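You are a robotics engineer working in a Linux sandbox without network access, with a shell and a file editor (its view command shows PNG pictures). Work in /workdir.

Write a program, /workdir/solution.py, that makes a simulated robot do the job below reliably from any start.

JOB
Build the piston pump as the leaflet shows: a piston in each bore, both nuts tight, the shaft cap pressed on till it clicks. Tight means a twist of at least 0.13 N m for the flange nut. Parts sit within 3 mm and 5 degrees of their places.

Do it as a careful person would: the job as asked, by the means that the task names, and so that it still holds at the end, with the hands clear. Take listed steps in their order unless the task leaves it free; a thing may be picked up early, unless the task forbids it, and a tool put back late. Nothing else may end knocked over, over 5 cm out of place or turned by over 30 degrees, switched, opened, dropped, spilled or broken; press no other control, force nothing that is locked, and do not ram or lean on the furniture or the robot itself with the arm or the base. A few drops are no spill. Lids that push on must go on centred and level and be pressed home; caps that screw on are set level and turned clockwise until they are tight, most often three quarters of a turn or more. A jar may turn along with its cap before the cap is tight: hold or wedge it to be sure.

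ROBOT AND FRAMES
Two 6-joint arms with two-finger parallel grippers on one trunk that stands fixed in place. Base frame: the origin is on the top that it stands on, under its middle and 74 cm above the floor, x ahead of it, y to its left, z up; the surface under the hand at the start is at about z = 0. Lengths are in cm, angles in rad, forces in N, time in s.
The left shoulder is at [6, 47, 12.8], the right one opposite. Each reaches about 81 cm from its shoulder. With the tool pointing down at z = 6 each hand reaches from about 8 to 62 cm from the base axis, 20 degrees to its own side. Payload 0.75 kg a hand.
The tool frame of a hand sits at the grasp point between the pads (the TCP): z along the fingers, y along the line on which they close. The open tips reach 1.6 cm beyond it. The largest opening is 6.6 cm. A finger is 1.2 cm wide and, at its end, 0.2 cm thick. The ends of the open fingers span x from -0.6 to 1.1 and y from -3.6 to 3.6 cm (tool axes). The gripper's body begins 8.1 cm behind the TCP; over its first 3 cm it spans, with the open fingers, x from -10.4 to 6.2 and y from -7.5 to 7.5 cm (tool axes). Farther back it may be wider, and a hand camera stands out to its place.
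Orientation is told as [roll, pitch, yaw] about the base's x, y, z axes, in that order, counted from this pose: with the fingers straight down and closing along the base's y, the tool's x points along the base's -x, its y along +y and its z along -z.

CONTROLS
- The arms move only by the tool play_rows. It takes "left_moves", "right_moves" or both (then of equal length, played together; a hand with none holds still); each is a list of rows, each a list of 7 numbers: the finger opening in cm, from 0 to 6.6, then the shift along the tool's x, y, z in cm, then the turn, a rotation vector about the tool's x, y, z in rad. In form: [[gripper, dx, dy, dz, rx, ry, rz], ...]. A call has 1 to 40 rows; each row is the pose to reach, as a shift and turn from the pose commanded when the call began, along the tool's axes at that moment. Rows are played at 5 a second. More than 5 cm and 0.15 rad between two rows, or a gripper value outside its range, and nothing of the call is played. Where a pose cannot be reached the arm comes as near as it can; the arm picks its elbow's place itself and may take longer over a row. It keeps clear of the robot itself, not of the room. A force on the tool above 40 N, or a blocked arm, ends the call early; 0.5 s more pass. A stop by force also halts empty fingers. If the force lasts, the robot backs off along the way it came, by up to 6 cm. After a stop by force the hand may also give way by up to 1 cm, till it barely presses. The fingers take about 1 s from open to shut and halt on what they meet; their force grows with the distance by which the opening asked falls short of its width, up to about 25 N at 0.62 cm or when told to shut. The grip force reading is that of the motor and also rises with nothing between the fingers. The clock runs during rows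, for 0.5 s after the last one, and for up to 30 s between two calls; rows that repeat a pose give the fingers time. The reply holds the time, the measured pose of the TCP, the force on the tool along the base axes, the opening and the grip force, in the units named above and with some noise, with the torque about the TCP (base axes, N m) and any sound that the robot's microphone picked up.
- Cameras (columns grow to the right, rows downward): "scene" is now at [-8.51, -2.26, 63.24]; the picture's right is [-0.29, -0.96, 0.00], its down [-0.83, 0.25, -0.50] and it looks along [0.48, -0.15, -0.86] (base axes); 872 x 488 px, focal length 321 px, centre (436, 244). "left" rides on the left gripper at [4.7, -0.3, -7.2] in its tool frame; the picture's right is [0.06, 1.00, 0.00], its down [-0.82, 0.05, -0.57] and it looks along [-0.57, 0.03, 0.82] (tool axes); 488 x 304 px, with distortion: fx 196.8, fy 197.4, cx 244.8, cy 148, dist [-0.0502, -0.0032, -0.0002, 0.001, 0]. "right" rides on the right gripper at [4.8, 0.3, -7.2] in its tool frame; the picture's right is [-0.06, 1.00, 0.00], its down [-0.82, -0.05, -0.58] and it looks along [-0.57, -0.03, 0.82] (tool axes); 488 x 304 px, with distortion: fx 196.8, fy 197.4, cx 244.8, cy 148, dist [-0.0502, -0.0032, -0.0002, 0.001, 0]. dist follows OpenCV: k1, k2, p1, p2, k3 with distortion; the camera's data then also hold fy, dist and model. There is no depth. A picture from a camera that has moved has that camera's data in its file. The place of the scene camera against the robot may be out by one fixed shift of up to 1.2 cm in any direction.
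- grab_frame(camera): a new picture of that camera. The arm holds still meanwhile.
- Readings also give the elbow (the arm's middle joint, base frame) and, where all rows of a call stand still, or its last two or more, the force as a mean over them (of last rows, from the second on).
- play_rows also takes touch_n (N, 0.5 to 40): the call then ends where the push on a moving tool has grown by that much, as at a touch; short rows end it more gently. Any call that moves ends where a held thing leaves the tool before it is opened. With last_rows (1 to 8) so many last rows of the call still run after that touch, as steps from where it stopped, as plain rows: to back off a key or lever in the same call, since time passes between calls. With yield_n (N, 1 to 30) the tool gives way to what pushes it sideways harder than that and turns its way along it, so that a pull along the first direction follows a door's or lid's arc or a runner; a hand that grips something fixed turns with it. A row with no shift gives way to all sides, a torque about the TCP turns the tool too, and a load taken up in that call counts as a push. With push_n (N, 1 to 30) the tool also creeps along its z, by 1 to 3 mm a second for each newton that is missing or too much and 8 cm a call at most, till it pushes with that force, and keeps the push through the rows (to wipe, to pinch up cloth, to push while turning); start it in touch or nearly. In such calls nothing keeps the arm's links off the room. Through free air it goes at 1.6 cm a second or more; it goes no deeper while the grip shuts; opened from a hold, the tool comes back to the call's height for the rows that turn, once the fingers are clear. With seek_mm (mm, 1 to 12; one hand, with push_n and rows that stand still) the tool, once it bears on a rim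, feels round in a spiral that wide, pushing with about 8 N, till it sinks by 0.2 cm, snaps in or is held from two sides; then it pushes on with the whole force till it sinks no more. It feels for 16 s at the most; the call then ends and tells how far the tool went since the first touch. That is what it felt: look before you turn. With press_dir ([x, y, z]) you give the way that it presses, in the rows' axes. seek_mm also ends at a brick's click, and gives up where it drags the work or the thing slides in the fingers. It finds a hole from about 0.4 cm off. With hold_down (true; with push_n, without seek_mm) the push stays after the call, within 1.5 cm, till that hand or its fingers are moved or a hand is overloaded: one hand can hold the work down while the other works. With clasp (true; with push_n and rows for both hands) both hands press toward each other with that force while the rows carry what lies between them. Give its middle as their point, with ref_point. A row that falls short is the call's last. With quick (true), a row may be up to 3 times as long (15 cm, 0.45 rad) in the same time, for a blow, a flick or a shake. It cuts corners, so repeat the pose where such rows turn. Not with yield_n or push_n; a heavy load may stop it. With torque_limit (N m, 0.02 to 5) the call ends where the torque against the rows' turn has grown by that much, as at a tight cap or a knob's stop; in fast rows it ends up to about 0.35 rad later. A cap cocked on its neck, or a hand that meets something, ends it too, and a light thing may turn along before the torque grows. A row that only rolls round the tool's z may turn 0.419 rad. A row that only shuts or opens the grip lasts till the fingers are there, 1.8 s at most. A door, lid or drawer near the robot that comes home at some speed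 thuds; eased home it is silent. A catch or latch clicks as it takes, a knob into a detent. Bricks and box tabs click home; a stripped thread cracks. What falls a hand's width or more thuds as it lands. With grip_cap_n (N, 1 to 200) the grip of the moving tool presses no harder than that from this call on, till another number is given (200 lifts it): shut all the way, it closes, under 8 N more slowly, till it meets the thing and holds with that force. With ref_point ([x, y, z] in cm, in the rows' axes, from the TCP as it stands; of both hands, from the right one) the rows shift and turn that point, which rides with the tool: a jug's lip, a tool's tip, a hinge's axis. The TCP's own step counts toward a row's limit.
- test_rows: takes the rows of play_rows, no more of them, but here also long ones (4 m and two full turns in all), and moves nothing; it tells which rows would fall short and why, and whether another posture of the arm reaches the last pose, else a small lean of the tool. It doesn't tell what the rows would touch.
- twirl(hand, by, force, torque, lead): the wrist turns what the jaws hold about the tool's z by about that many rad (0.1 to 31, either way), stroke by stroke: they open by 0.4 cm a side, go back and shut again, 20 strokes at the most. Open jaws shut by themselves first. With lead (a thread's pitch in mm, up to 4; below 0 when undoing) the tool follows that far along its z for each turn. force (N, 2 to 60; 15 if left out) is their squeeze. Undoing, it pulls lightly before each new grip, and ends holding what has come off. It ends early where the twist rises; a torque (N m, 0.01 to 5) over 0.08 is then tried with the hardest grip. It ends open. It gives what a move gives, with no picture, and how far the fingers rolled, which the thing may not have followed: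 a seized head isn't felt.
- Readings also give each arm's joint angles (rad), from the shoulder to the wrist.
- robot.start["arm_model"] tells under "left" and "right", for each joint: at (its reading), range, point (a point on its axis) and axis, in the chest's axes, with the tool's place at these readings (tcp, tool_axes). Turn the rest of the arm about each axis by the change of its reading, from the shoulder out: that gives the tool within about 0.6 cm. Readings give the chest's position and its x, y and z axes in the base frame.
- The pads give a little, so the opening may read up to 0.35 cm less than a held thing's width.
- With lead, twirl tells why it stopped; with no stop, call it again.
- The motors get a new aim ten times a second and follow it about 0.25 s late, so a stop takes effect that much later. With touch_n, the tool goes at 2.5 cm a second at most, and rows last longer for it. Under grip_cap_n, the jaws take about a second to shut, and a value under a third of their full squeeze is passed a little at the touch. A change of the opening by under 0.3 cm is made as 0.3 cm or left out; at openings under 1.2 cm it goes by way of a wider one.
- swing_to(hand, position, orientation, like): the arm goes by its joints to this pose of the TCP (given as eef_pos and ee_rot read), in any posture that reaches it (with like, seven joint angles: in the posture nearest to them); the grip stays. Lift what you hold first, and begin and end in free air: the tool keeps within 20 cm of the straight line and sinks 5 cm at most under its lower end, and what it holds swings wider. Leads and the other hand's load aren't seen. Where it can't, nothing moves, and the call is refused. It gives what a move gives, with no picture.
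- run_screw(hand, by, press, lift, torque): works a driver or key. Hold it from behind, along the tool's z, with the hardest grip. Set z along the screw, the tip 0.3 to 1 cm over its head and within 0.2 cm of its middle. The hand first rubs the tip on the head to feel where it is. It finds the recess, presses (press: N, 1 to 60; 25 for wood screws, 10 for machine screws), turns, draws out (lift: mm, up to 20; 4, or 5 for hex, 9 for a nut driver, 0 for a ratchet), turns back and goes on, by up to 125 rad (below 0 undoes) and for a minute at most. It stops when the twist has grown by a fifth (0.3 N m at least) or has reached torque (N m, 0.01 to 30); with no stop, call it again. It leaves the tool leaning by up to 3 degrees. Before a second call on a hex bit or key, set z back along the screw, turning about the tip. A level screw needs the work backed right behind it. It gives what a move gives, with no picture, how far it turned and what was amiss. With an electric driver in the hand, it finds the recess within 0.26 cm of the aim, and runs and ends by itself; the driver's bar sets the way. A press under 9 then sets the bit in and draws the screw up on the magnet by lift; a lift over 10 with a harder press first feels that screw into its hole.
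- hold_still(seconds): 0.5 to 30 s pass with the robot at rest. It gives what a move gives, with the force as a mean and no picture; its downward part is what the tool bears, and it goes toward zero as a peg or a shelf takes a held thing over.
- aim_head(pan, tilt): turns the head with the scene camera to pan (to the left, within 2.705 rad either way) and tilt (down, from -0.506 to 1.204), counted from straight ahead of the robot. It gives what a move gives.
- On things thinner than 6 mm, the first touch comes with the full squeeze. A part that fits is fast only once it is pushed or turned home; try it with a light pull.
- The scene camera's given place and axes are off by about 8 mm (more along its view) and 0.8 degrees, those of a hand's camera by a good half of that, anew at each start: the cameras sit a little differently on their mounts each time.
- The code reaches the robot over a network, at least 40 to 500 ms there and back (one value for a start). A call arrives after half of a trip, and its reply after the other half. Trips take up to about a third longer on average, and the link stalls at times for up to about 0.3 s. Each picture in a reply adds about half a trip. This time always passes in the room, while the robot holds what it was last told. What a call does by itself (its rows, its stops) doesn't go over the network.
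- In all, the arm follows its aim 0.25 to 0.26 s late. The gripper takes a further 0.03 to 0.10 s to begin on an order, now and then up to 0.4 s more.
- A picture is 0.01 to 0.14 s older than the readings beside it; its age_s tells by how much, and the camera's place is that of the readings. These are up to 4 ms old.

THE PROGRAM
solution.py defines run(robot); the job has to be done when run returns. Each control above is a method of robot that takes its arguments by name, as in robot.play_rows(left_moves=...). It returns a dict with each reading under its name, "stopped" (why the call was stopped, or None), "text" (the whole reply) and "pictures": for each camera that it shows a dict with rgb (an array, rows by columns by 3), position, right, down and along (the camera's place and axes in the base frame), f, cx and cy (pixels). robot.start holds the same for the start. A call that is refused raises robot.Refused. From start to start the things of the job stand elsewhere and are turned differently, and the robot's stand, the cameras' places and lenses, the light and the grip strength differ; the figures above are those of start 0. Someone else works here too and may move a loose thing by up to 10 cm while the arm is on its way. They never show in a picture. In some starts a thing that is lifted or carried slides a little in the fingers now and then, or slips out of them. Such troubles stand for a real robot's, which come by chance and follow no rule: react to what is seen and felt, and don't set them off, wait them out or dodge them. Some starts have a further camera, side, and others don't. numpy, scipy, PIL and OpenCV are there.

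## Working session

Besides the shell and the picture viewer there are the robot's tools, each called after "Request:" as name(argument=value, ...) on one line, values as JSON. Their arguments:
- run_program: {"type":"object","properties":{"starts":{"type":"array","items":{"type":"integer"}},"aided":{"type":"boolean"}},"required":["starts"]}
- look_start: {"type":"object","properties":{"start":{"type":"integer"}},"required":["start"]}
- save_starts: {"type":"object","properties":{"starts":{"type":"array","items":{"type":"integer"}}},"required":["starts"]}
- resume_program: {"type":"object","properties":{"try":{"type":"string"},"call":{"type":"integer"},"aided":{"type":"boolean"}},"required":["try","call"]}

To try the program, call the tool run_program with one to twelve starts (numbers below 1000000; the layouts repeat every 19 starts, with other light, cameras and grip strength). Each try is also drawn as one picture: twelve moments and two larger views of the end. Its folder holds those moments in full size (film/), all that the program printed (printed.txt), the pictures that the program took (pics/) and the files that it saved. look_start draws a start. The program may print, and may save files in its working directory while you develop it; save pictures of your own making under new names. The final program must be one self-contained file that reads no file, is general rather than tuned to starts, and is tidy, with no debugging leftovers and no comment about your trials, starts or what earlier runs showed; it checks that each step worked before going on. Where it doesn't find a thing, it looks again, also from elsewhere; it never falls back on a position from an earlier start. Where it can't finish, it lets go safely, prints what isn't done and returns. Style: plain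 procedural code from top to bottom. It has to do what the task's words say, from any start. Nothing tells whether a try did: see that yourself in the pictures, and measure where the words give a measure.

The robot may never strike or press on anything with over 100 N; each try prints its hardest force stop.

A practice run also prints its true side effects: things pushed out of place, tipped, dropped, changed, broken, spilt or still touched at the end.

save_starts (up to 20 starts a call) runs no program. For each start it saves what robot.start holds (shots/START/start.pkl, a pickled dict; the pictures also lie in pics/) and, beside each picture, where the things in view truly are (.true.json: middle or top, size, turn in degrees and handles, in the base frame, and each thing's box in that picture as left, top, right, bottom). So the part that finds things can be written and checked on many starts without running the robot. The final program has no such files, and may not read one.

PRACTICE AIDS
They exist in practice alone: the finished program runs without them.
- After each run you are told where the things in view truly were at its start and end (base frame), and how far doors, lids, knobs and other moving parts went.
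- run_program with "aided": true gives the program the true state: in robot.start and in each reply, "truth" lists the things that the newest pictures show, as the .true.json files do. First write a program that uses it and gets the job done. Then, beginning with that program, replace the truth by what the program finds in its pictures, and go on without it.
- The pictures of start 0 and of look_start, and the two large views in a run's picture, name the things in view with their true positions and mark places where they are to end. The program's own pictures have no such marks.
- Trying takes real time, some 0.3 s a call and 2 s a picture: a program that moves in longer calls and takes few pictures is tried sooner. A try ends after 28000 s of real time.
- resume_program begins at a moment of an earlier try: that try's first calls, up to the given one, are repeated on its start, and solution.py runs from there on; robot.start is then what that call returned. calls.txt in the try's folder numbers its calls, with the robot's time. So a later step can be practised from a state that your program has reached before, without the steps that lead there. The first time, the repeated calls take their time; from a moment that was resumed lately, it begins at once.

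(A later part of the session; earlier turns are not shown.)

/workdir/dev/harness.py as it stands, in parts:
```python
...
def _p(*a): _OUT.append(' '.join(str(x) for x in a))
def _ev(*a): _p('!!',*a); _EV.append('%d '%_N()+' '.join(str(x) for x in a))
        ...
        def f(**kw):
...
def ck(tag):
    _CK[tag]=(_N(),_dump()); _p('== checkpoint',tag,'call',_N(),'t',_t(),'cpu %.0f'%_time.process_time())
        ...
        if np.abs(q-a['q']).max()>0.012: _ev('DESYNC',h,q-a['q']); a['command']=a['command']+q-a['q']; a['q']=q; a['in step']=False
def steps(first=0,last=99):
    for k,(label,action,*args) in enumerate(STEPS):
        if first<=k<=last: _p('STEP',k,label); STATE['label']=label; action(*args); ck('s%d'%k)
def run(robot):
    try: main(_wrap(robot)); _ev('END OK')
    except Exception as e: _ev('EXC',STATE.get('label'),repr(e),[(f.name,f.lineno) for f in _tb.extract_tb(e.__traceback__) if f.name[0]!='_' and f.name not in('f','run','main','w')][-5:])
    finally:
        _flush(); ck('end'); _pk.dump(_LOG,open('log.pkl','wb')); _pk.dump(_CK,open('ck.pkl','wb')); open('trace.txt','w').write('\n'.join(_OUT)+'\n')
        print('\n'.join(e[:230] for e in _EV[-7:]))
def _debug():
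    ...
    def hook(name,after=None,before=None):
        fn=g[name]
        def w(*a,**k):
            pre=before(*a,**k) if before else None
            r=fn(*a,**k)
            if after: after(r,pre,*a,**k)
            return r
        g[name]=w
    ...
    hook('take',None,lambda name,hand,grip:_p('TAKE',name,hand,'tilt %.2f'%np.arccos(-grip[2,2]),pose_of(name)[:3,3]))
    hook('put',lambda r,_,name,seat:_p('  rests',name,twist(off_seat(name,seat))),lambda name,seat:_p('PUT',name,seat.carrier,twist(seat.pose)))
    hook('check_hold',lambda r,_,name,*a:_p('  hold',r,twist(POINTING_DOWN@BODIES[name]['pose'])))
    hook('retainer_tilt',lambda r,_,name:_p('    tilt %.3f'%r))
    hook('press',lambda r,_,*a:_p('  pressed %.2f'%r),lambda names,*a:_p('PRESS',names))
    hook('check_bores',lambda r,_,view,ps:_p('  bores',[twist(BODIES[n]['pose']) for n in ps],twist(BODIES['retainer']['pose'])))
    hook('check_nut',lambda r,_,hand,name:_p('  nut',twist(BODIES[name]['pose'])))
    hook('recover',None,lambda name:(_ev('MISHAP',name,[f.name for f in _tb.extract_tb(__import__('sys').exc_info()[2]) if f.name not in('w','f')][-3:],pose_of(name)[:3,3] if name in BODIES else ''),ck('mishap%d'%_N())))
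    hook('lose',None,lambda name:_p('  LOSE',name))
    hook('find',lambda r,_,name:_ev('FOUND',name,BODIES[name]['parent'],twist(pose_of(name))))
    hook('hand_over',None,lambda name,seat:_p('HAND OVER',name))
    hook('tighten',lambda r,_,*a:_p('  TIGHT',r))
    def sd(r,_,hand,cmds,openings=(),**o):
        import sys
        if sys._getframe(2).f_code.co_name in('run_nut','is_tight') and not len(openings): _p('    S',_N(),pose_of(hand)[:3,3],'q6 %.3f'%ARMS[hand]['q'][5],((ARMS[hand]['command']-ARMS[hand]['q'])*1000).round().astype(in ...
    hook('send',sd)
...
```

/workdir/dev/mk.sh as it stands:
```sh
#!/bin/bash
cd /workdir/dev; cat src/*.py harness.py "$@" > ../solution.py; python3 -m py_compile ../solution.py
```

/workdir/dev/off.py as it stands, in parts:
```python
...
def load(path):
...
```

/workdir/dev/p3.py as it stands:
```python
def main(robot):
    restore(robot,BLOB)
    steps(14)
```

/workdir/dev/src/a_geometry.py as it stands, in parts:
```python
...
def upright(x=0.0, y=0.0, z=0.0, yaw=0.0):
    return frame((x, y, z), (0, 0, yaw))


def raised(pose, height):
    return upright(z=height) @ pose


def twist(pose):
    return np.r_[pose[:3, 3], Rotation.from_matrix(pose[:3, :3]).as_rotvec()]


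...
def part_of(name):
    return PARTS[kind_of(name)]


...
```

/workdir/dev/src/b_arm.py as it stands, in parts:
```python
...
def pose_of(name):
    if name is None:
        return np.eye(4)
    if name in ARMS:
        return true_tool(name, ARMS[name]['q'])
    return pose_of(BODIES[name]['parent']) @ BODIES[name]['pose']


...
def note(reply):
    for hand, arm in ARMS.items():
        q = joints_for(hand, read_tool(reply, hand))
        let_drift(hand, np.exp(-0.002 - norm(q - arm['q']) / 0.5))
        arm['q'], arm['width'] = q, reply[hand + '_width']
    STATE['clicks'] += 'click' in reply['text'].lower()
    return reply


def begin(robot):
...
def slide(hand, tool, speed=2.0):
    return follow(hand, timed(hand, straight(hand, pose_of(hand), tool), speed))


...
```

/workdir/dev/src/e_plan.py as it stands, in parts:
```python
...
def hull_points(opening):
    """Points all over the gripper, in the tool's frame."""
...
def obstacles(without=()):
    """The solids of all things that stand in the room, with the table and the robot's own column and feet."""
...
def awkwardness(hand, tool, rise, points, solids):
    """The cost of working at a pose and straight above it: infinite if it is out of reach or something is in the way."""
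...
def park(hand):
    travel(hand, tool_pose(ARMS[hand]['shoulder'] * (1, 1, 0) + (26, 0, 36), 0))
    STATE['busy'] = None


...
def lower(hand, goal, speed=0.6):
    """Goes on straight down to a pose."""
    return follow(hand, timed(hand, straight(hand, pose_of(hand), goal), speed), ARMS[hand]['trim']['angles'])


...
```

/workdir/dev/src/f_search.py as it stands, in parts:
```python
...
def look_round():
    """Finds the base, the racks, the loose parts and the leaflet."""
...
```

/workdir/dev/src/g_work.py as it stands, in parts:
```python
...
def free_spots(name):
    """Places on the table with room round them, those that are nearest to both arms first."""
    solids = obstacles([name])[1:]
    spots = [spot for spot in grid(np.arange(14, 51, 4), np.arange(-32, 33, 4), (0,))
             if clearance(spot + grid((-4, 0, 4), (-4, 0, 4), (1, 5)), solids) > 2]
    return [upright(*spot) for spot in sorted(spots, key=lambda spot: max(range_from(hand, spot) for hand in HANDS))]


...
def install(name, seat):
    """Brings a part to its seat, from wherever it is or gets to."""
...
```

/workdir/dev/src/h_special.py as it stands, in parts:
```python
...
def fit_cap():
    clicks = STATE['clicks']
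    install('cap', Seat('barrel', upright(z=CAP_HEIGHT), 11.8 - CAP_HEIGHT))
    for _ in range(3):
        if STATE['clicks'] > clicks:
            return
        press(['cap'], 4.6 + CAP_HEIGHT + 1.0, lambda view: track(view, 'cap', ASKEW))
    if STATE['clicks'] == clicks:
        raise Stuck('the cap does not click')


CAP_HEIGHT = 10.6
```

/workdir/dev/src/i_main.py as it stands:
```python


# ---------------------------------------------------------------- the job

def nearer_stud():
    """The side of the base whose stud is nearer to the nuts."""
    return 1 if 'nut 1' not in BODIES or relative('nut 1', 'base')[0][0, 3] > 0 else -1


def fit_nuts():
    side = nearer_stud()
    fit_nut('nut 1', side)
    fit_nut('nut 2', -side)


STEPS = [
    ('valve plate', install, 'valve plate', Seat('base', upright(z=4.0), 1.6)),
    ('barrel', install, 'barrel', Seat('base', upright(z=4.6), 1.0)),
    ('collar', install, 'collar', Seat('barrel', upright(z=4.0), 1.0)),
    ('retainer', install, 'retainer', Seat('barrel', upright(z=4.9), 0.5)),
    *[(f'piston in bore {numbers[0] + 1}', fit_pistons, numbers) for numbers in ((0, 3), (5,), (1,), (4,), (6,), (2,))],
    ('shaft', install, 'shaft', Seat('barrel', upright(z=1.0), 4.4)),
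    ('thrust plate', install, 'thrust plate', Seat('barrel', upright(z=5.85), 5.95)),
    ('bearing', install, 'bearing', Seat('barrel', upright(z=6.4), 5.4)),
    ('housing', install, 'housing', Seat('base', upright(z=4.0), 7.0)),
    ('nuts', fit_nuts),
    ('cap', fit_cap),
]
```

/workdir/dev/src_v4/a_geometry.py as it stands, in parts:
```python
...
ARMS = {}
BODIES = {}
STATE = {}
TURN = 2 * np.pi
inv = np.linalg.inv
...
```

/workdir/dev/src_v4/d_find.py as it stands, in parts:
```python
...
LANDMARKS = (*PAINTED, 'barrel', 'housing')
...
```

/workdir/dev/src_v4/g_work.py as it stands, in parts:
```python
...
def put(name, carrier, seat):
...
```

View /workdir/runs/049_start0/film.png

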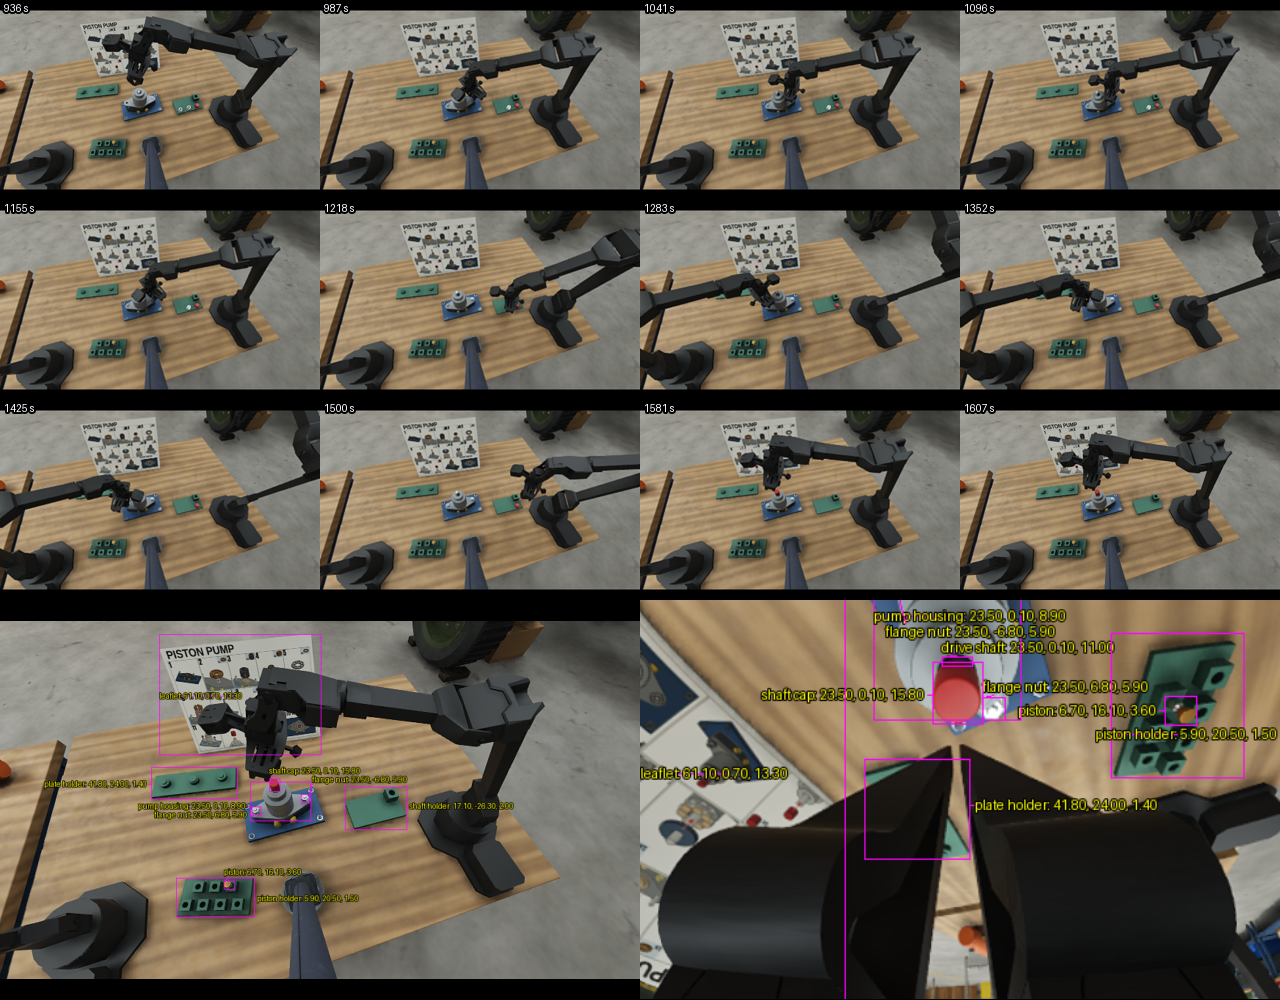

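```bash
cd /workdir/runs/049_start0; grep -v '^    fit' trace.txt | cut -c1-170 | awk 'NR<60 || (NR>100 && NR<190)'
```

```text
!! DESYNC right [ 0.   -0.09  0.15  0.   -0.12 -0.  ]
STEP 14 nuts
TAKE nut 1 right tilt 0.15 [ 14.34 -21.66   1.19]
  travel 555 right [ 14.44 -21.49  14.17] miss [-0.04 -0.23 -0.05] t 941.5
  look 556 right
    dive 557 [-0.2  0.6  0.1] rot [ 3.  0. -1.] n 1 trim [-3.  1.  1.  2. -5. -1.]
  look 558 right
    dive 559 [ 0.8 -0.   0.7] rot [-2. -1.  2.] n 2 trim [-3.  1.  2.  1. -5. -1.]
  grip 560 0 -> width 1.62 force 25.5
  look 562 right
  hold True [-0.6  -0.01 -2.13 -0.14  0.03 -2.61]
PUT nut 1 base [6.8  0.   6.1  0.   0.   0.45]
  travel 563 right [23.18 -7.33 12.18] miss [-0.07  0.02 -0.18] t 955.6
  look 564 right
  hold True [-0.58 -0.01 -2.15 -0.14  0.02 -2.61]
    dive 565 [0.9 0.3 1. ] rot [-3.  1. -3.] n 1 trim [-0. -0.  4. -1. -2.  2.]
  look 566 right
  hold True [-0.56 -0.01 -2.16 -0.13  0.01 -2.61]
    dive 567 [-1.   0.7  0.1] rot [-2. -2.  2.] n 2 trim [-1.  2.  2. -2. -1.  1.]
    dive 568 [-0.4 -0.5  0.2] rot [ 3. -2. -4.] n 3 trim [-0.  1.  3. -2. -3.  3.]
    dive 569 [0.1 0.2 0.3] rot [-1. -2.  5.] n 3 trim [-0.  1.  3. -2. -3.  3.]
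    lower 570 [23.17 -7.35  8.45] lag [0.1 0.3 0.4] [-1.6, 1.3, 13.8]
    lower 571 [23.17 -7.34  8.44] lag [0.1 0.6 2.5] [-0.3, -0.1, 15.3]
  pushed 571 left 0.03 [0.1 0.4 0.3]
  look 572 right
  hold True [-0.56 -0.03 -2.17 -0.11 -0.01 -2.62]
  grip 573 2.8 -> width 2.82 force 0.1
  look 575 right
  rests nut 1 [ 0.03 -0.03  0.09  0.04  0.02 -0.02]
  travel 576 right [23.14 -7.84 12.23] miss [ 0.03  0.03 -0.  ] t 976.0
  look 577 right
  nut [ 6.87 -0.01  6.25  0.04  0.03  0.42]
    dive 578 [-0.1  0.1  1.5] rot [-0.  4. -5.] n 1 trim [-3.  3.  1.  5. -2.  1.]
    dive 579 [0.6 0.3 0.4] rot [-3.  2.  3.] n 2 trim [-3.  3.  1.  5. -1. -2.]
  grip 580 0 -> width 1.61 force 25.1
    S 581 [23.08 -7.81  8.19] q6 -0.379 [ -4 -16  -5   3  -2  -2] 0.0 [0.6, 0.8, -0.5] 1.61 983.7
    S 582 [23.1  -7.78  8.21] q6 0.031 [ -3 -17  -4   2  -3  12] 0.08 [-1.1, 0.8, -0.1] 1.63 984.9
    S 584 [23.11 -7.8   8.17] q6 0.029 [ -2 -17  -4  -2  -2  15] 0.0 [-0.4, 1.7, 1.0] 1.64 989.3
    S 586 [23.06 -7.91  8.11] q6 0.033 [ -4 -17  -6   1  -4  12] 0.05 [0.0, 2.9, -0.1] 1.63 993.6
    S 588 [23.07 -7.9   8.08] q6 0.036 [ -4 -16  -9  -1   0   8] 0.07 [-1.4, 1.5, -0.6] 1.63 998.5
    S 590 [23.06 -7.92  8.08] q6 0.035 [ -3 -16 -10  -3  -3   9] 0.03 [-2.5, -0.2, 0.4] 1.64 1003.3
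    S 592 [23.08 -7.92  8.15] q6 0.035 [ -3 -14  -9  -3  -5   8] 0.05 [-4.1, -3.1, -0.3] 1.63 1008.1
    S 594 [23.07 -7.9   8.15] q6 0.034 [ -4 -14  -9  -3  -7   8] 0.07 [-3.8, -4.3, 0.2] 1.63 1013.7
    S 596 [23.08 -7.87  8.12] q6 0.038 [ -6 -12 -11   0  -5   4] 0.05 [-2.2, -2.4, 3.9] 1.63 1019.3
    S 598 [23.1  -7.84  8.14] q6 0.030 [ -5 -12  -9  -4  -7  11] 0.05 [-3.4, -4.1, 0.0] 1.63 1024.5
    S 600 [23.13 -7.83  8.11] q6 0.024 [ -4 -12  -8  -4  -9  17] 0.06 [-4.2, -5.0, -0.3] 1.63 1029.7
    S 602 [23.12 -7.81  8.07] q6 0.033 [ -6 -12  -7  -3  -9   8] 0.02 [-3.7, -3.8, 0.5] 1.63 1034.9
    S 604 [23.1  -7.87  8.  ] q6 0.028 [ -6 -12  -8  -3 -11  12] 0.03 [-4.6, -4.0, 1.4] 1.63 1040.9
    S 606 [23.09 -7.85  7.93] q6 0.031 [ -7 -13  -7  -3 -12   9] 0.05 [-3.6, -2.5, 2.1] 1.63 1046.6
    S 608 [23.05 -7.91  7.92] q6 0.026 [ -7 -11 -10  -3 -13  13] 0.09 [-4.9, -5.1, 1.2] 1.63 1052.6
    S 610 [23.07 -7.9   7.87] q6 0.029 [ -8 -12 -10  -3 -14  10] 0.05 [-6.7, -3.3, 2.8] 1.63 1057.7
    S 612 [23.1  -7.84  7.79] q6 0.026 [ -7 -13 -11  -5 -11  11] 0.07 [-5.7, -3.8, 1.5] 1.63 1062.6
    S 614 [23.13 -7.78  7.8 ] q6 0.033 [ -9 -13 -11  -3  -9   4] 0.0 [-6.9, -8.6, -0.3] 1.63 1067.0
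    S 616 [23.17 -7.67  7.82] q6 0.021 [ -9 -14  -9  -5  -4  16] 0.01 [-3.4, -1.8, 3.2] 1.63 1071.3
    S 618 [23.18 -7.73  7.72] q6 0.032 [ -9 -16  -8  -4  -4   4] -0.01 [-4.3, -3.2, 1.1] 1.63 1076.3
    S 620 [23.12 -7.85  7.68] q6 0.025 [ -8 -18  -6  -9 -11  11] 0.04 [-4.7, -0.3, 1.1] 1.64 1081.5
    S 622 [23.13 -7.85  7.64] q6 0.025 [ -9 -17  -9  -4  -7  10] 0.02 [-4.6, -0.8, 0.3] 1.64 1086.2
    S 624 [23.14 -7.73  7.63] q6 0.024 [-10 -19  -8  -6  -3  11] 0.03 [-4.2, -2.1, 0.5] 1.64 1090.6
    S 626 [23.08 -7.86  7.59] q6 0.023 [-11 -20  -8  -6  -8  11] 0.08 [-4.4, 0.5, 1.5] 1.64 1096.2
  look 680 right
    dive 681 [ 0.9 -0.6  0.2] rot [ 1. -3.  2.] n 4 trim [-0. -1.  4.  0. -4.  1.]
  grip 682 0 -> width 1.61 force 24.3
  look 684 right
  hold True [-0.48 -0.02 -1.92  0.04 -0.03 -2.62]
PUT nut 2 base [-6.8  -0.01  6.1   0.    0.    1.05]
  travel 685 right [22.84  6.36 11.9 ] miss [ 0.06 -0.23  0.12] t 1227.9
  look 686 right
  hold True [-0.48 -0.01 -1.92  0.04 -0.03 -2.62]
    dive 687 [ 0.4  0.4 -0.7] rot [-2. -1. -1.] n 3 trim [-0.  0.  3. -3. -2.  3.]
  look 688 right
  hold True [-0.49 -0.   -1.91  0.05 -0.02 -2.62]
    dive 689 [-0.1 -0.4 -3.9] rot [ 3. -2.  3.] n 4 trim [ 0. -1.  1. -3. -0.  2.]
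    dive 690 [-0.2 -1.2 -1.3] rot [0. 2. 3.] n 5 trim [ 1.  1. -4. -2.  3.  2.]
    dive 691 [ 0.3 -1.   2.6] rot [-4.  4.  3.] n 6 trim [ 1.  3. -4. -1.  3.  1.]
    dive 692 [ 0.3 -0.8  2. ] rot [-2.  3.  3.] n 7 trim [ 1.  3. -2. -1.  2.  1.]
    dive 693 [-0.1 -0.7 -1.4] rot [-0.  2.  3.] n 8 trim [ 1.  5. -7.  0.  5. -0.]
    dive 694 [0.2 0.  1.6] rot [-2.  2. -0.] n 8 trim [ 1.  5. -7.  0.  5. -0.]
    lower 695 [22.8   6.35  8.2 ] lag [-0.3  0.2  1.1] [3.9, 8.0, 13.4]
    lower 696 [22.79  6.34  8.2 ] lag [-0.6  0.4  3.9] [0.7, 4.0, -0.9]
    lower 697 [22.82  6.37  8.19] lag [-0.1  0.3  6.5] [3.8, 9.6, 10.4]
    lower 698 [22.81  6.38  8.19] lag [-0.   0.3  9.1] [0.1, 4.2, 16.6]
    lower 699 [22.82  6.37  8.18] lag [-0.1  0.3 11.6] [0.9, 2.9, 18.8]
    lower 700 [22.82  6.37  8.18] lag [-0.1  0.3 12. ] [-7.5, -16.7, 8.9]
  pushed 700 left 0.09 [0.2 0.2 0.9]
  look 701 right
  hold True [-0.5  -0.   -1.9   0.07 -0.03 -2.62]
  grip 702 2.8 -> width 2.81 force 0.1
  look 704 right
  rests nut 2 [-0.02  0.    0.13 -0.01  0.01 -0.03]
  travel 705 right [ 32. -47.  36.] miss [-0.11  0.02  0.02] t 1268.7
  travel 706 left [23.12  6.01 12.25] miss [ 0.14 -0.01  0.91] t 1273.6
  look 707 left
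  nut [-6.8  -0.03  6.26 -0.02 -0.01  1.05]
    dive 708 [-2.3 -0.8 -9.8] rot [-17.   5.   7.] n 1 trim [  8. -16.  -9. -12.   7.   4.]
    dive 709 [0.6 0.3 0.5] rot [-2. -3.  3.] n 2 trim [  7. -17.  -5. -11.   4.   1.]
  grip 710 0 -> width 1.61 force 24.7
    S 711 [23.18  5.93  8.22] q6 -0.114 [  6 -39  -7 -10   2   0] -0.01 [0.8, -3.3, 6.0] 1.61 1282.6
    S 712 [23.11  5.95  8.13] q6 0.917 [  7 -38 -10  -9   5  17] 0.02 [1.6, -2.9, 4.4] 1.63 1284.5
    S 714 [23.14  6.04  8.14] q6 0.924 [  5 -37 -13  -8   6  11] 0.04 [2.1, -4.5, 0.6] 1.63 1289.2
    S 716 [23.14  6.05  8.12] q6 0.917 [  6 -37 -15 -10   8  17] 0.04 [0.0, -1.2, 0.1] 1.63 1294.0
    S 718 [23.17  6.05  8.15] q6 0.916 [  6 -38 -13 -12   5  18] 0.04 [1.0, -2.4, 0.0] 1.63 1299.2
    S 720 [23.19  6.07  8.15] q6 0.914 [  4 -37 -12 -10   4  19] 0.07 [1.8, -0.5, 0.0] 1.63 1303.6
    S 722 [23.14  5.99  8.14] q6 0.920 [  4 -36 -13 -10   7  13] 0.05 [1.1, -1.9, -1.1] 1.63 1308.8
    S 724 [23.13  5.99  8.12] q6 0.919 [  6 -36 -13 -13   7  14] 0.03 [0.9, -1.2, -0.2] 1.63 1313.6
    S 726 [23.11  5.95  8.1 ] q6 0.921 [  6 -37 -11 -12   7  11] 0.01 [1.0, -2.7, -0.6] 1.63 1318.1
    S 728 [23.16  6.06  8.08] q6 0.918 [  4 -36 -12 -12   4  14] 0.04 [1.9, -2.4, -0.4] 1.63 1322.8
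    S 730 [23.16  6.04  8.05] q6 0.916 [  3 -36 -12 -11   5  16] 0.06 [2.0, -3.4, 0.4] 1.63 1327.7
    S 732 [23.17  6.07  8.05] q6 0.916 [  3 -34 -13 -13   6  15] 0.02 [1.0, 0.8, -0.1] 1.63 1332.1
    S 734 [23.16  6.03  8.02] q6 0.925 [  2 -35 -12 -11   5   6] 0.02 [1.3, -1.2, -0.3] 1.63 1336.8
    S 736 [23.16  6.02  7.98] q6 0.914 [  3 -34 -13 -14   7  17] 0.06 [3.8, -4.4, 1.3] 1.63 1342.0
    S 738 [23.18  6.01  7.92] q6 0.920 [  2 -35 -14 -14   9  10] 0.0 [1.5, -0.3, -0.3] 1.63 1347.3
    S 740 [23.17  6.1   7.9 ] q6 0.908 [  1 -34 -14 -14   6  21] 0.04 [3.3, -1.9, 0.4] 1.63 1352.0
    S 742 [23.15  6.03  7.89] q6 0.914 [  1 -34 -14 -14   8  14] 0.05 [2.1, -0.1, 0.5] 1.63 1356.8
    S 744 [23.18  6.09  7.86] q6 0.905 [  1 -34 -14 -18   6  23] 0.06 [2.8, 0.1, 0.4] 1.63 1361.2
    S 746 [23.15  6.05  7.87] q6 0.914 [  0 -32 -15 -15   6  13] 0.06 [1.9, 1.0, 0.0] 1.63 1366.1
    S 748 [23.14  6.02  7.86] q6 0.915 [  0 -33 -13 -15   4  12] 0.07 [2.7, -2.3, -0.3] 1.63 1370.9
    S 750 [23.1   5.99  7.79] q6 0.912 [  2 -32 -15 -17   9  14] 0.04 [2.2, -2.4, 0.3] 1.63 1375.2
    S 752 [23.16  6.08  7.78] q6 0.907 [  0 -33 -13 -17   4  19] 0.06 [3.6, -1.1, 3.0] 1.63 1380.1
    S 754 [23.15  6.04  7.75] q6 0.913 [ -1 -32 -15 -15   6  13] 0.06 [2.8, 0.2, 0.5] 1.63 1384.9
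    S 756 [23.14  6.03  7.72] q6 0.913 [  0 -32 -14 -18   5  13] 0.04 [2.2, -0.1, 0.5] 1.64 1389.8
    S 758 [23.13  6.    7.69] q6 0.914 [ -1 -32 -13 -15   6  11] 0.02 [2.1, 0.3, -0.2] 1.63 1395.0
    S 760 [23.14  6.    7.64] q6 0.912 [ -1 -33 -13 -16   7  13] -0.01 [2.8, -2.4, 0.2] 1.63 1400.4
    S 762 [23.15  6.04  7.59] q6 0.913 [ -1 -33 -14 -18   6  12] 0.0 [2.6, -1.0, 1.1] 1.64 1405.2
    S 764 [23.19  6.09  7.59] q6 0.916 [ -3 -34 -13 -17   4   8] 0.0 [2.8, -0.1, -0.2] 1.63 1409.6
    S 766 [23.16  6.04  7.57] q6 0.915 [ -2 -34 -12 -19   3   9] 0.05 [3.2, -1.5, 2.2] 1.63 1414.9
    S 768 [23.13  6.    7.55] q6 0.909 [ -2 -34 -12 -17   5  13] 0.04 [4.0, -1.8, -0.4] 1.63 1419.8
    S 770 [23.16  6.03  7.51] q6 0.904 [ -2 -35 -11 -20   4  18] 0.08 [3.0, 1.2, 0.7] 1.63 1424.9
    S 772 [23.16  6.02  7.5 ] q6 0.911 [ -2 -35 -11 -22   4  11] 0.03 [4.5, -1.6, -0.9] 1.63 1429.5
    S 774 [23.12  6.    7.44] q6 0.906 [ -3 -35 -12 -18   7  15] 0.09 [4.4, -1.6, -0.5] 1.64 1434.6
    S 776 [23.14  6.02  7.4 ] q6 0.906 [ -3 -35 -13 -20   8  16] 0.06 [3.8, -1.3, -0.5] 1.64 1439.8
    S 778 [23.22  6.21  7.4 ] q6 0.906 [ -6 -35 -12 -22  -1  15] 0.06 [4.9, 1.0, -0.2] 1.68 1444.6
    S 780 [23.19  6.07  7.39] q6 0.904 [ -6 -34 -15 -21   6  15] 0.07 [3.7, 1.6, -0.9] 1.87 1449.5
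  grip 781 2.8 -> width 2.77 force 0.1
  look 783 left
  nut [-6.77 -0.03  5.38 -0.02  0.    2.77]
  TIGHT False
  travel 784 left [23.11  6.01 11.4 ] miss [ 0.12 -0.36  1.14] t 1456.0
  look 785 left
  nut [-6.78 -0.03  5.37 -0.04  0.01  2.77]
    dive 786 [-0.8  0.4 -0.2] rot [4. 4. 1.] n 3 trim [  7. -16.  -8. -11.   6.   1.]
    dive 787 [-0.6  0.6 -0.8] rot [-5. -0. -2.] n 4 trim [  7. -16.  -8. -12.   5.   2.]
  grip 788 0 -> width 1.62 force 25.3
    S 789 [23.08  6.08  7.26] q6 0.254 [  6 -35 -16 -10   4   2] -0.03 [-2.0, 0.0, -1.1] 1.62 1464.3
    S 790 [23.17  6.08  7.24] q6 0.923 [  5 -36 -15 -12   5  13] 0.05 [2.8, -1.8, -1.3] 1.63 1467.6
    S 792 [23.16  6.05  7.26] q6 0.919 [  4 -36 -16 -11   6  15] 0.08 [0.1, 1.4, 0.6] 1.63 1474.8
STOPPED 794 stopped in row 6 (left hand): the torque grew by the amount asked; the commanded pose is n
    S 794 [23.1   6.09  7.29] q6 0.241 [0 0 0 0 0 0] -0.18 [-1.0, 1.4, 0.3] 1.62 1479.2
    S 795 [23.09  6.08  7.3 ] q6 0.242 [ 0  0  0  0  0 28] 0.17 [-0.7, -2.0, 1.9] 1.61 1480.5
```

```bash
cd /workdir/runs/049_start0; grep -v '^    fit' trace.txt | cut -c1-170 | awk '(NR>=60 && NR<=100) || (NR>=188 && NR<200)'; python3 - <<'E'
import pickle
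L=pickle.load(open('log.pkl','rb'))
for i,(n,kw,r) in enumerate(L):
    if isinstance(r,dict) and 'heard' in r.get('text',''): print(i+553,r['text'])
E
```

```text
    S 628 [23.09 -7.94  7.58] q6 0.025 [ -9 -20  -9  -9 -11   9] 0.05 [-5.2, -2.2, 0.1] 1.65 1101.4
    S 630 [23.07 -7.95  7.59] q6 0.023 [-10 -18 -12  -9 -10  10] 0.01 [-5.1, -2.9, 0.0] 1.64 1107.0
    S 632 [23.17 -7.76  7.73] q6 0.022 [-10 -16 -10  -8  -7  11] 0.01 [-5.3, -1.8, 0.3] 1.63 1111.5
    S 634 [23.21 -7.62  7.71] q6 0.025 [-12 -17  -8  -6  -2   8] -0.02 [-3.3, 1.4, -0.6] 1.64 1116.7
    S 636 [23.15 -7.82  7.67] q6 0.017 [-11 -19  -4  -9 -13  15] 0.07 [-4.0, 1.3, 3.3] 1.64 1121.9
    S 638 [23.1  -7.88  7.56] q6 0.020 [-11 -19  -5  -9 -15  12] 0.11 [-5.8, -1.2, 5.3] 1.64 1127.2
    S 640 [23.15 -7.77  7.53] q6 0.021 [-11 -17  -9 -10  -5  10] -0.01 [-4.2, 1.4, 0.6] 1.83 1131.5
  grip 641 2.8 -> width 2.83 force 0.0
  look 643 right
  nut [ 6.84 -0.01  5.57  0.01  0.01  0.28]
  TIGHT False
  travel 644 right [23.15 -7.85 11.6 ] miss [ 0.    0.   -0.04] t 1138.9
  look 645 right
  nut [ 6.86 -0.02  5.59  0.01  0.01  0.28]
    dive 646 [ 0.9  0.2 -0.8] rot [-6. -4. -2.] n 3 trim [-3.  3.  0.  3.  1.  1.]
    dive 647 [ 0.5 -0.5 -0.5] rot [ 1. -6.  1.] n 4 trim [-1.  2.  2.  2. -1.  2.]
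  grip 648 0 -> width 1.62 force 25.0
    S 649 [23.13 -7.78  7.54] q6 -0.237 [ -1 -22   3  -3  -8   3] -0.03 [-0.2, 3.4, 5.7] 1.62 1147.1
    S 650 [23.14 -7.77  7.52] q6 0.036 [ -2 -21   1   0  -6   9] 0.03 [0.8, 4.0, 0.4] 1.63 1148.4
    S 652 [23.12 -7.83  7.46] q6 0.037 [ -3 -21  -1   2  -4   8] 0.03 [0.1, 0.8, 0.1] 1.63 1152.8
    S 654 [23.11 -7.86  7.46] q6 0.030 [ -2 -20  -4  -2  -1  14] 0.01 [-1.3, 1.4, -0.7] 1.63 1157.2
    S 656 [23.08 -7.92  7.38] q6 0.037 [ -3 -21  -5  -1  -2   8] 0.06 [-0.2, 3.2, -0.3] 1.63 1162.4
    S 658 [23.05 -7.96  7.41] q6 0.035 [ -3 -20  -8  -2  -4   9] 0.04 [-2.3, 0.4, -0.7] 1.63 1167.2
    S 660 [23.03 -7.97  7.45] q6 0.038 [ -5 -18 -10   0  -5   5] 0.01 [-2.3, -1.7, 2.4] 1.63 1172.0
    S 662 [23.1  -7.87  7.5 ] q6 0.028 [ -4 -17  -9  -3  -4  14] 0.04 [-4.0, -5.0, -0.2] 1.63 1176.3
    S 664 [23.07 -7.9   7.48] q6 0.036 [ -6 -17  -8   0  -8   6] 0.03 [-3.9, -2.9, 0.0] 1.63 1182.0
    S 666 [23.07 -7.92  7.49] q6 0.035 [ -5 -15  -9  -1 -11   6] 0.01 [-6.4, -7.5, 0.0] 1.63 1190.1
STOPPED 668 stopped in row 11 (right hand): the torque grew by the amount asked; the commanded pose is
    S 668 [23.1  -7.86  7.5 ] q6 -0.087 [0 0 0 0 0 0] -0.17 [-0.8, -2.3, 0.1] 1.62 1196.8
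    S 669 [23.1  -7.86  7.5 ] q6 -0.085 [ 0 -1  1  0 -1 28] 0.13 [-1.9, -2.7, -0.2] 1.62 1198.1
    S 670 [23.1  -7.87  7.5 ] q6 -0.057 [ 0 -1  1  1 -2 30] 0.2 [-1.6, -2.5, -0.3] 1.63 1199.4
    S 671 [23.1  -7.87  7.5 ] q6 -0.027 [-1 -1  2  4 -3 30] 0.24 [-1.1, -1.7, 0.3] 1.63 1200.7
    S 672 [23.11 -7.86  7.5 ] q6 -0.002 [-2 -2  3  4 -4 34] 0.3 [-1.4, -2.4, 0.0] 1.64 1202.0
  grip 673 2.8 -> width 2.84 force 0.0
  look 675 right
  nut [ 6.88 -0.05  5.38  0.01  0.    0.1 ]
  TIGHT True
TAKE nut 2 right tilt 0.00 [ 14.27 -26.67   1.2 ]
  travel 677 right [ 14.46 -26.36  14.13] miss [0.04 0.03 0.02] t 1211.1
  look 678 right
    dive 679 [ 0.9 -1.  -1. ] rot [-1.  2.  3.] n 3 trim [-2.  0.  2.  2. -3. -1.]
    S 794 [23.1   6.09  7.29] q6 0.241 [0 0 0 0 0 0] -0.18 [-1.0, 1.4, 0.3] 1.62 1479.2
    S 795 [23.09  6.08  7.3 ] q6 0.242 [ 0  0  0  0  0 28] 0.17 [-0.7, -2.0, 1.9] 1.61 1480.5
    S 796 [23.09  6.09  7.29] q6 0.274 [ 0  0 -1  1  1 26] 0.21 [-1.2, -1.6, 1.2] 1.62 1481.8
    S 797 [23.09  6.08  7.3 ] q6 0.305 [-2  0  0  5  0 26] 0.26 [0.4, -0.4, 1.2] 1.63 1483.1
    S 798 [23.09  6.11  7.3 ] q6 0.327 [-1  0  0  3 -1 34] 0.33 [-0.7, 1.5, -0.5] 1.64 1484.4
    S 799 [23.09  6.12  7.29] q6 0.355 [-1  0 -1  1  0 36] 0.29 [-0.1, 0.9, -0.4] 1.64 1485.7
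  grip 800 2.8 -> width 2.84 force 0.1
  look 802 left
  nut [-6.8  -0.04  5.33  0.01 -0.02 -2.48]
  TIGHT True
== checkpoint s14 call 802 t 1489.2 cpu 9
STEP 15 cap
830 t: 1543.3
left_eef_pos: [32.22, 48.21, 36.28]
left_ee_rot: [0.021, -0.061, 0.009]
left_force: [1.3, -0.3, 0.4]
left_wrist_torque: [0.0, 0.01, 0.04]
left_width: 2.84
left_grasp_force: 0.1
left_joint angles: [-0.031, -0.264, 0.0, 1.389, -0.021, 1.955, -0.03]
left_elbow: [4.0, 46.91, 43.32]
right_eef_pos: [23.59, 0.81, 18.49]
right_ee_rot: [0.016, -0.185, 1.204]
right_force: [0.6, 0.1, 18.0]
right_wrist_torque: [-0.09, -0.09, -0.03]
right_width: 0.3
right_grasp_force: 0.0
right_joint angles: [1.213, 0.403, 0.0, 1.164, 0.014, 1.389, 0.005]
right_elbow: [12.0, -30.8, 38.11]
right joints allow a turn about the tool's z of: [2.967, -2.967]
chest position: [0.0, -0.0, 12.8]
chest axes: [[1.0, 0.0, 0.0001], [0.0, 1.0, 0.0], [-0.0001, 0.0, 1.0]]
head pan, tilt: [-0.293, 1.044]
heard: snap
```

```bash
cd /workdir/dev; df -h /workdir | tail -1; du -sh ../runs; python3 - <<'E'
import re
def sub(f,a,b):
    s=open(f).read(); assert s.count(a)==1,(f,a,s.count(a)); open(f,'w').write(s.replace(a,b))
sub('src/b_arm.py',"""    STATE['clicks'] += 'click' in reply['text'].lower()
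""","""    sounds = reply['text'].partition('heard:')[2]
    STATE['clicks'] += 'click' in sounds or 'snap' in sounds
""")
sub('src/h_special.py',"""    install('cap', Seat('barrel', upright(z=CAP_HEIGHT), 11.8 - CAP_HEIGHT))
""","""    install('cap', Seat('barrel', upright(z=10.5), 1.3))
""")
sub('src/h_special.py',"4.6 + CAP_HEIGHT + 1.0","16.0")
sub('src/h_special.py',"""

CAP_HEIGHT = 10.6
""","")
open('src/i_main.py','a').write('''

def clear_hands():
    """Sets down what is still held and takes both hands away from the work."""
    for hand, arm in ARMS.items():
        if arm['held']:
            name = arm['held']
            slide(hand, raised(pose_of(hand), 4.0), 1.0)
            solids, points = obstacles([name]), hull_points(part_of(name).opening)
            goals = [spot @ upright(yaw=yaw) for spot in free_spots(name)[:40] for yaw in np.arange(0, TURN, 0.5)]
            goal = min(goals, key=lambda goal: awkwardness(hand, goal @ inv(BODIES[name]['pose']), 3.0, points, solids))
            put(name, Seat(None, goal, 0))
    if STATE['busy']:
        park(STATE['busy'])


def run(robot):
    begin(robot)
    done = 0
    try:
        look_round()
        for _, action, *arguments in STEPS:
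            action(*arguments)
            done += 1
    except (Stuck, robot.Refused) as trouble:
        print(f'Stopped, because {trouble}. Not done:', ', '.join(step[0] for step in STEPS[done:]))
    try:
        clear_hands()
    except (Stuck, Mishap, robot.Refused) as trouble:
        print('The hands could not be cleared:', trouble)
''')
s=open('harness.py').read()
a=s.index('def steps('); b=s.index('    try: main(')
s=s[:a]+'''def _step(k,label,action):
    def w(*args):
        _p('STEP',k,label); STATE['label']=label
        try: action(*args)
        except Exception as e: _ev('FAIL',label,repr(e),[(f.name,f.lineno) for f in _tb.extract_tb(e.__traceback__) if f.name[0]!='_' and f.name not in('f','run','main','w')][-5:]); ck('fail'); raise
        ck('s%d'%k)
    return w
STEPS[:]=[(s[0],_step(k,s[0],s[1]),*s[2:]) for k,s in enumerate(STEPS)]
def steps(first=0,last=99):
    for label,action,*args in STEPS[first:last+1]: action(*args)
whole=run
def run(robot):
'''+s[b:]
s=s.replace("    hook('lose',","    hook('look_round',lambda *a:(_p('  SURVEY',[(n,twist(pose_of(n))[[0,1,5]]) for n in (*LANDMARKS,'leaflet') if n in BODIES]),ck('survey')))\n    hook('lose',")
open('harness.py','w').write(s)
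open('pw.py','w').write('def main(robot):\n    whole(robot)\n')
E
cat mk.sh; ./mk.sh pw.py; cd ..; python3 -c "import solution"
```

```text
/dev/vda        252G  3.3G   78G   4% /
861M	../runs
#!/bin/bash
cd /workdir/dev; cat src/*.py harness.py "$@" > ../solution.py; python3 -m py_compile ../solution.py
```

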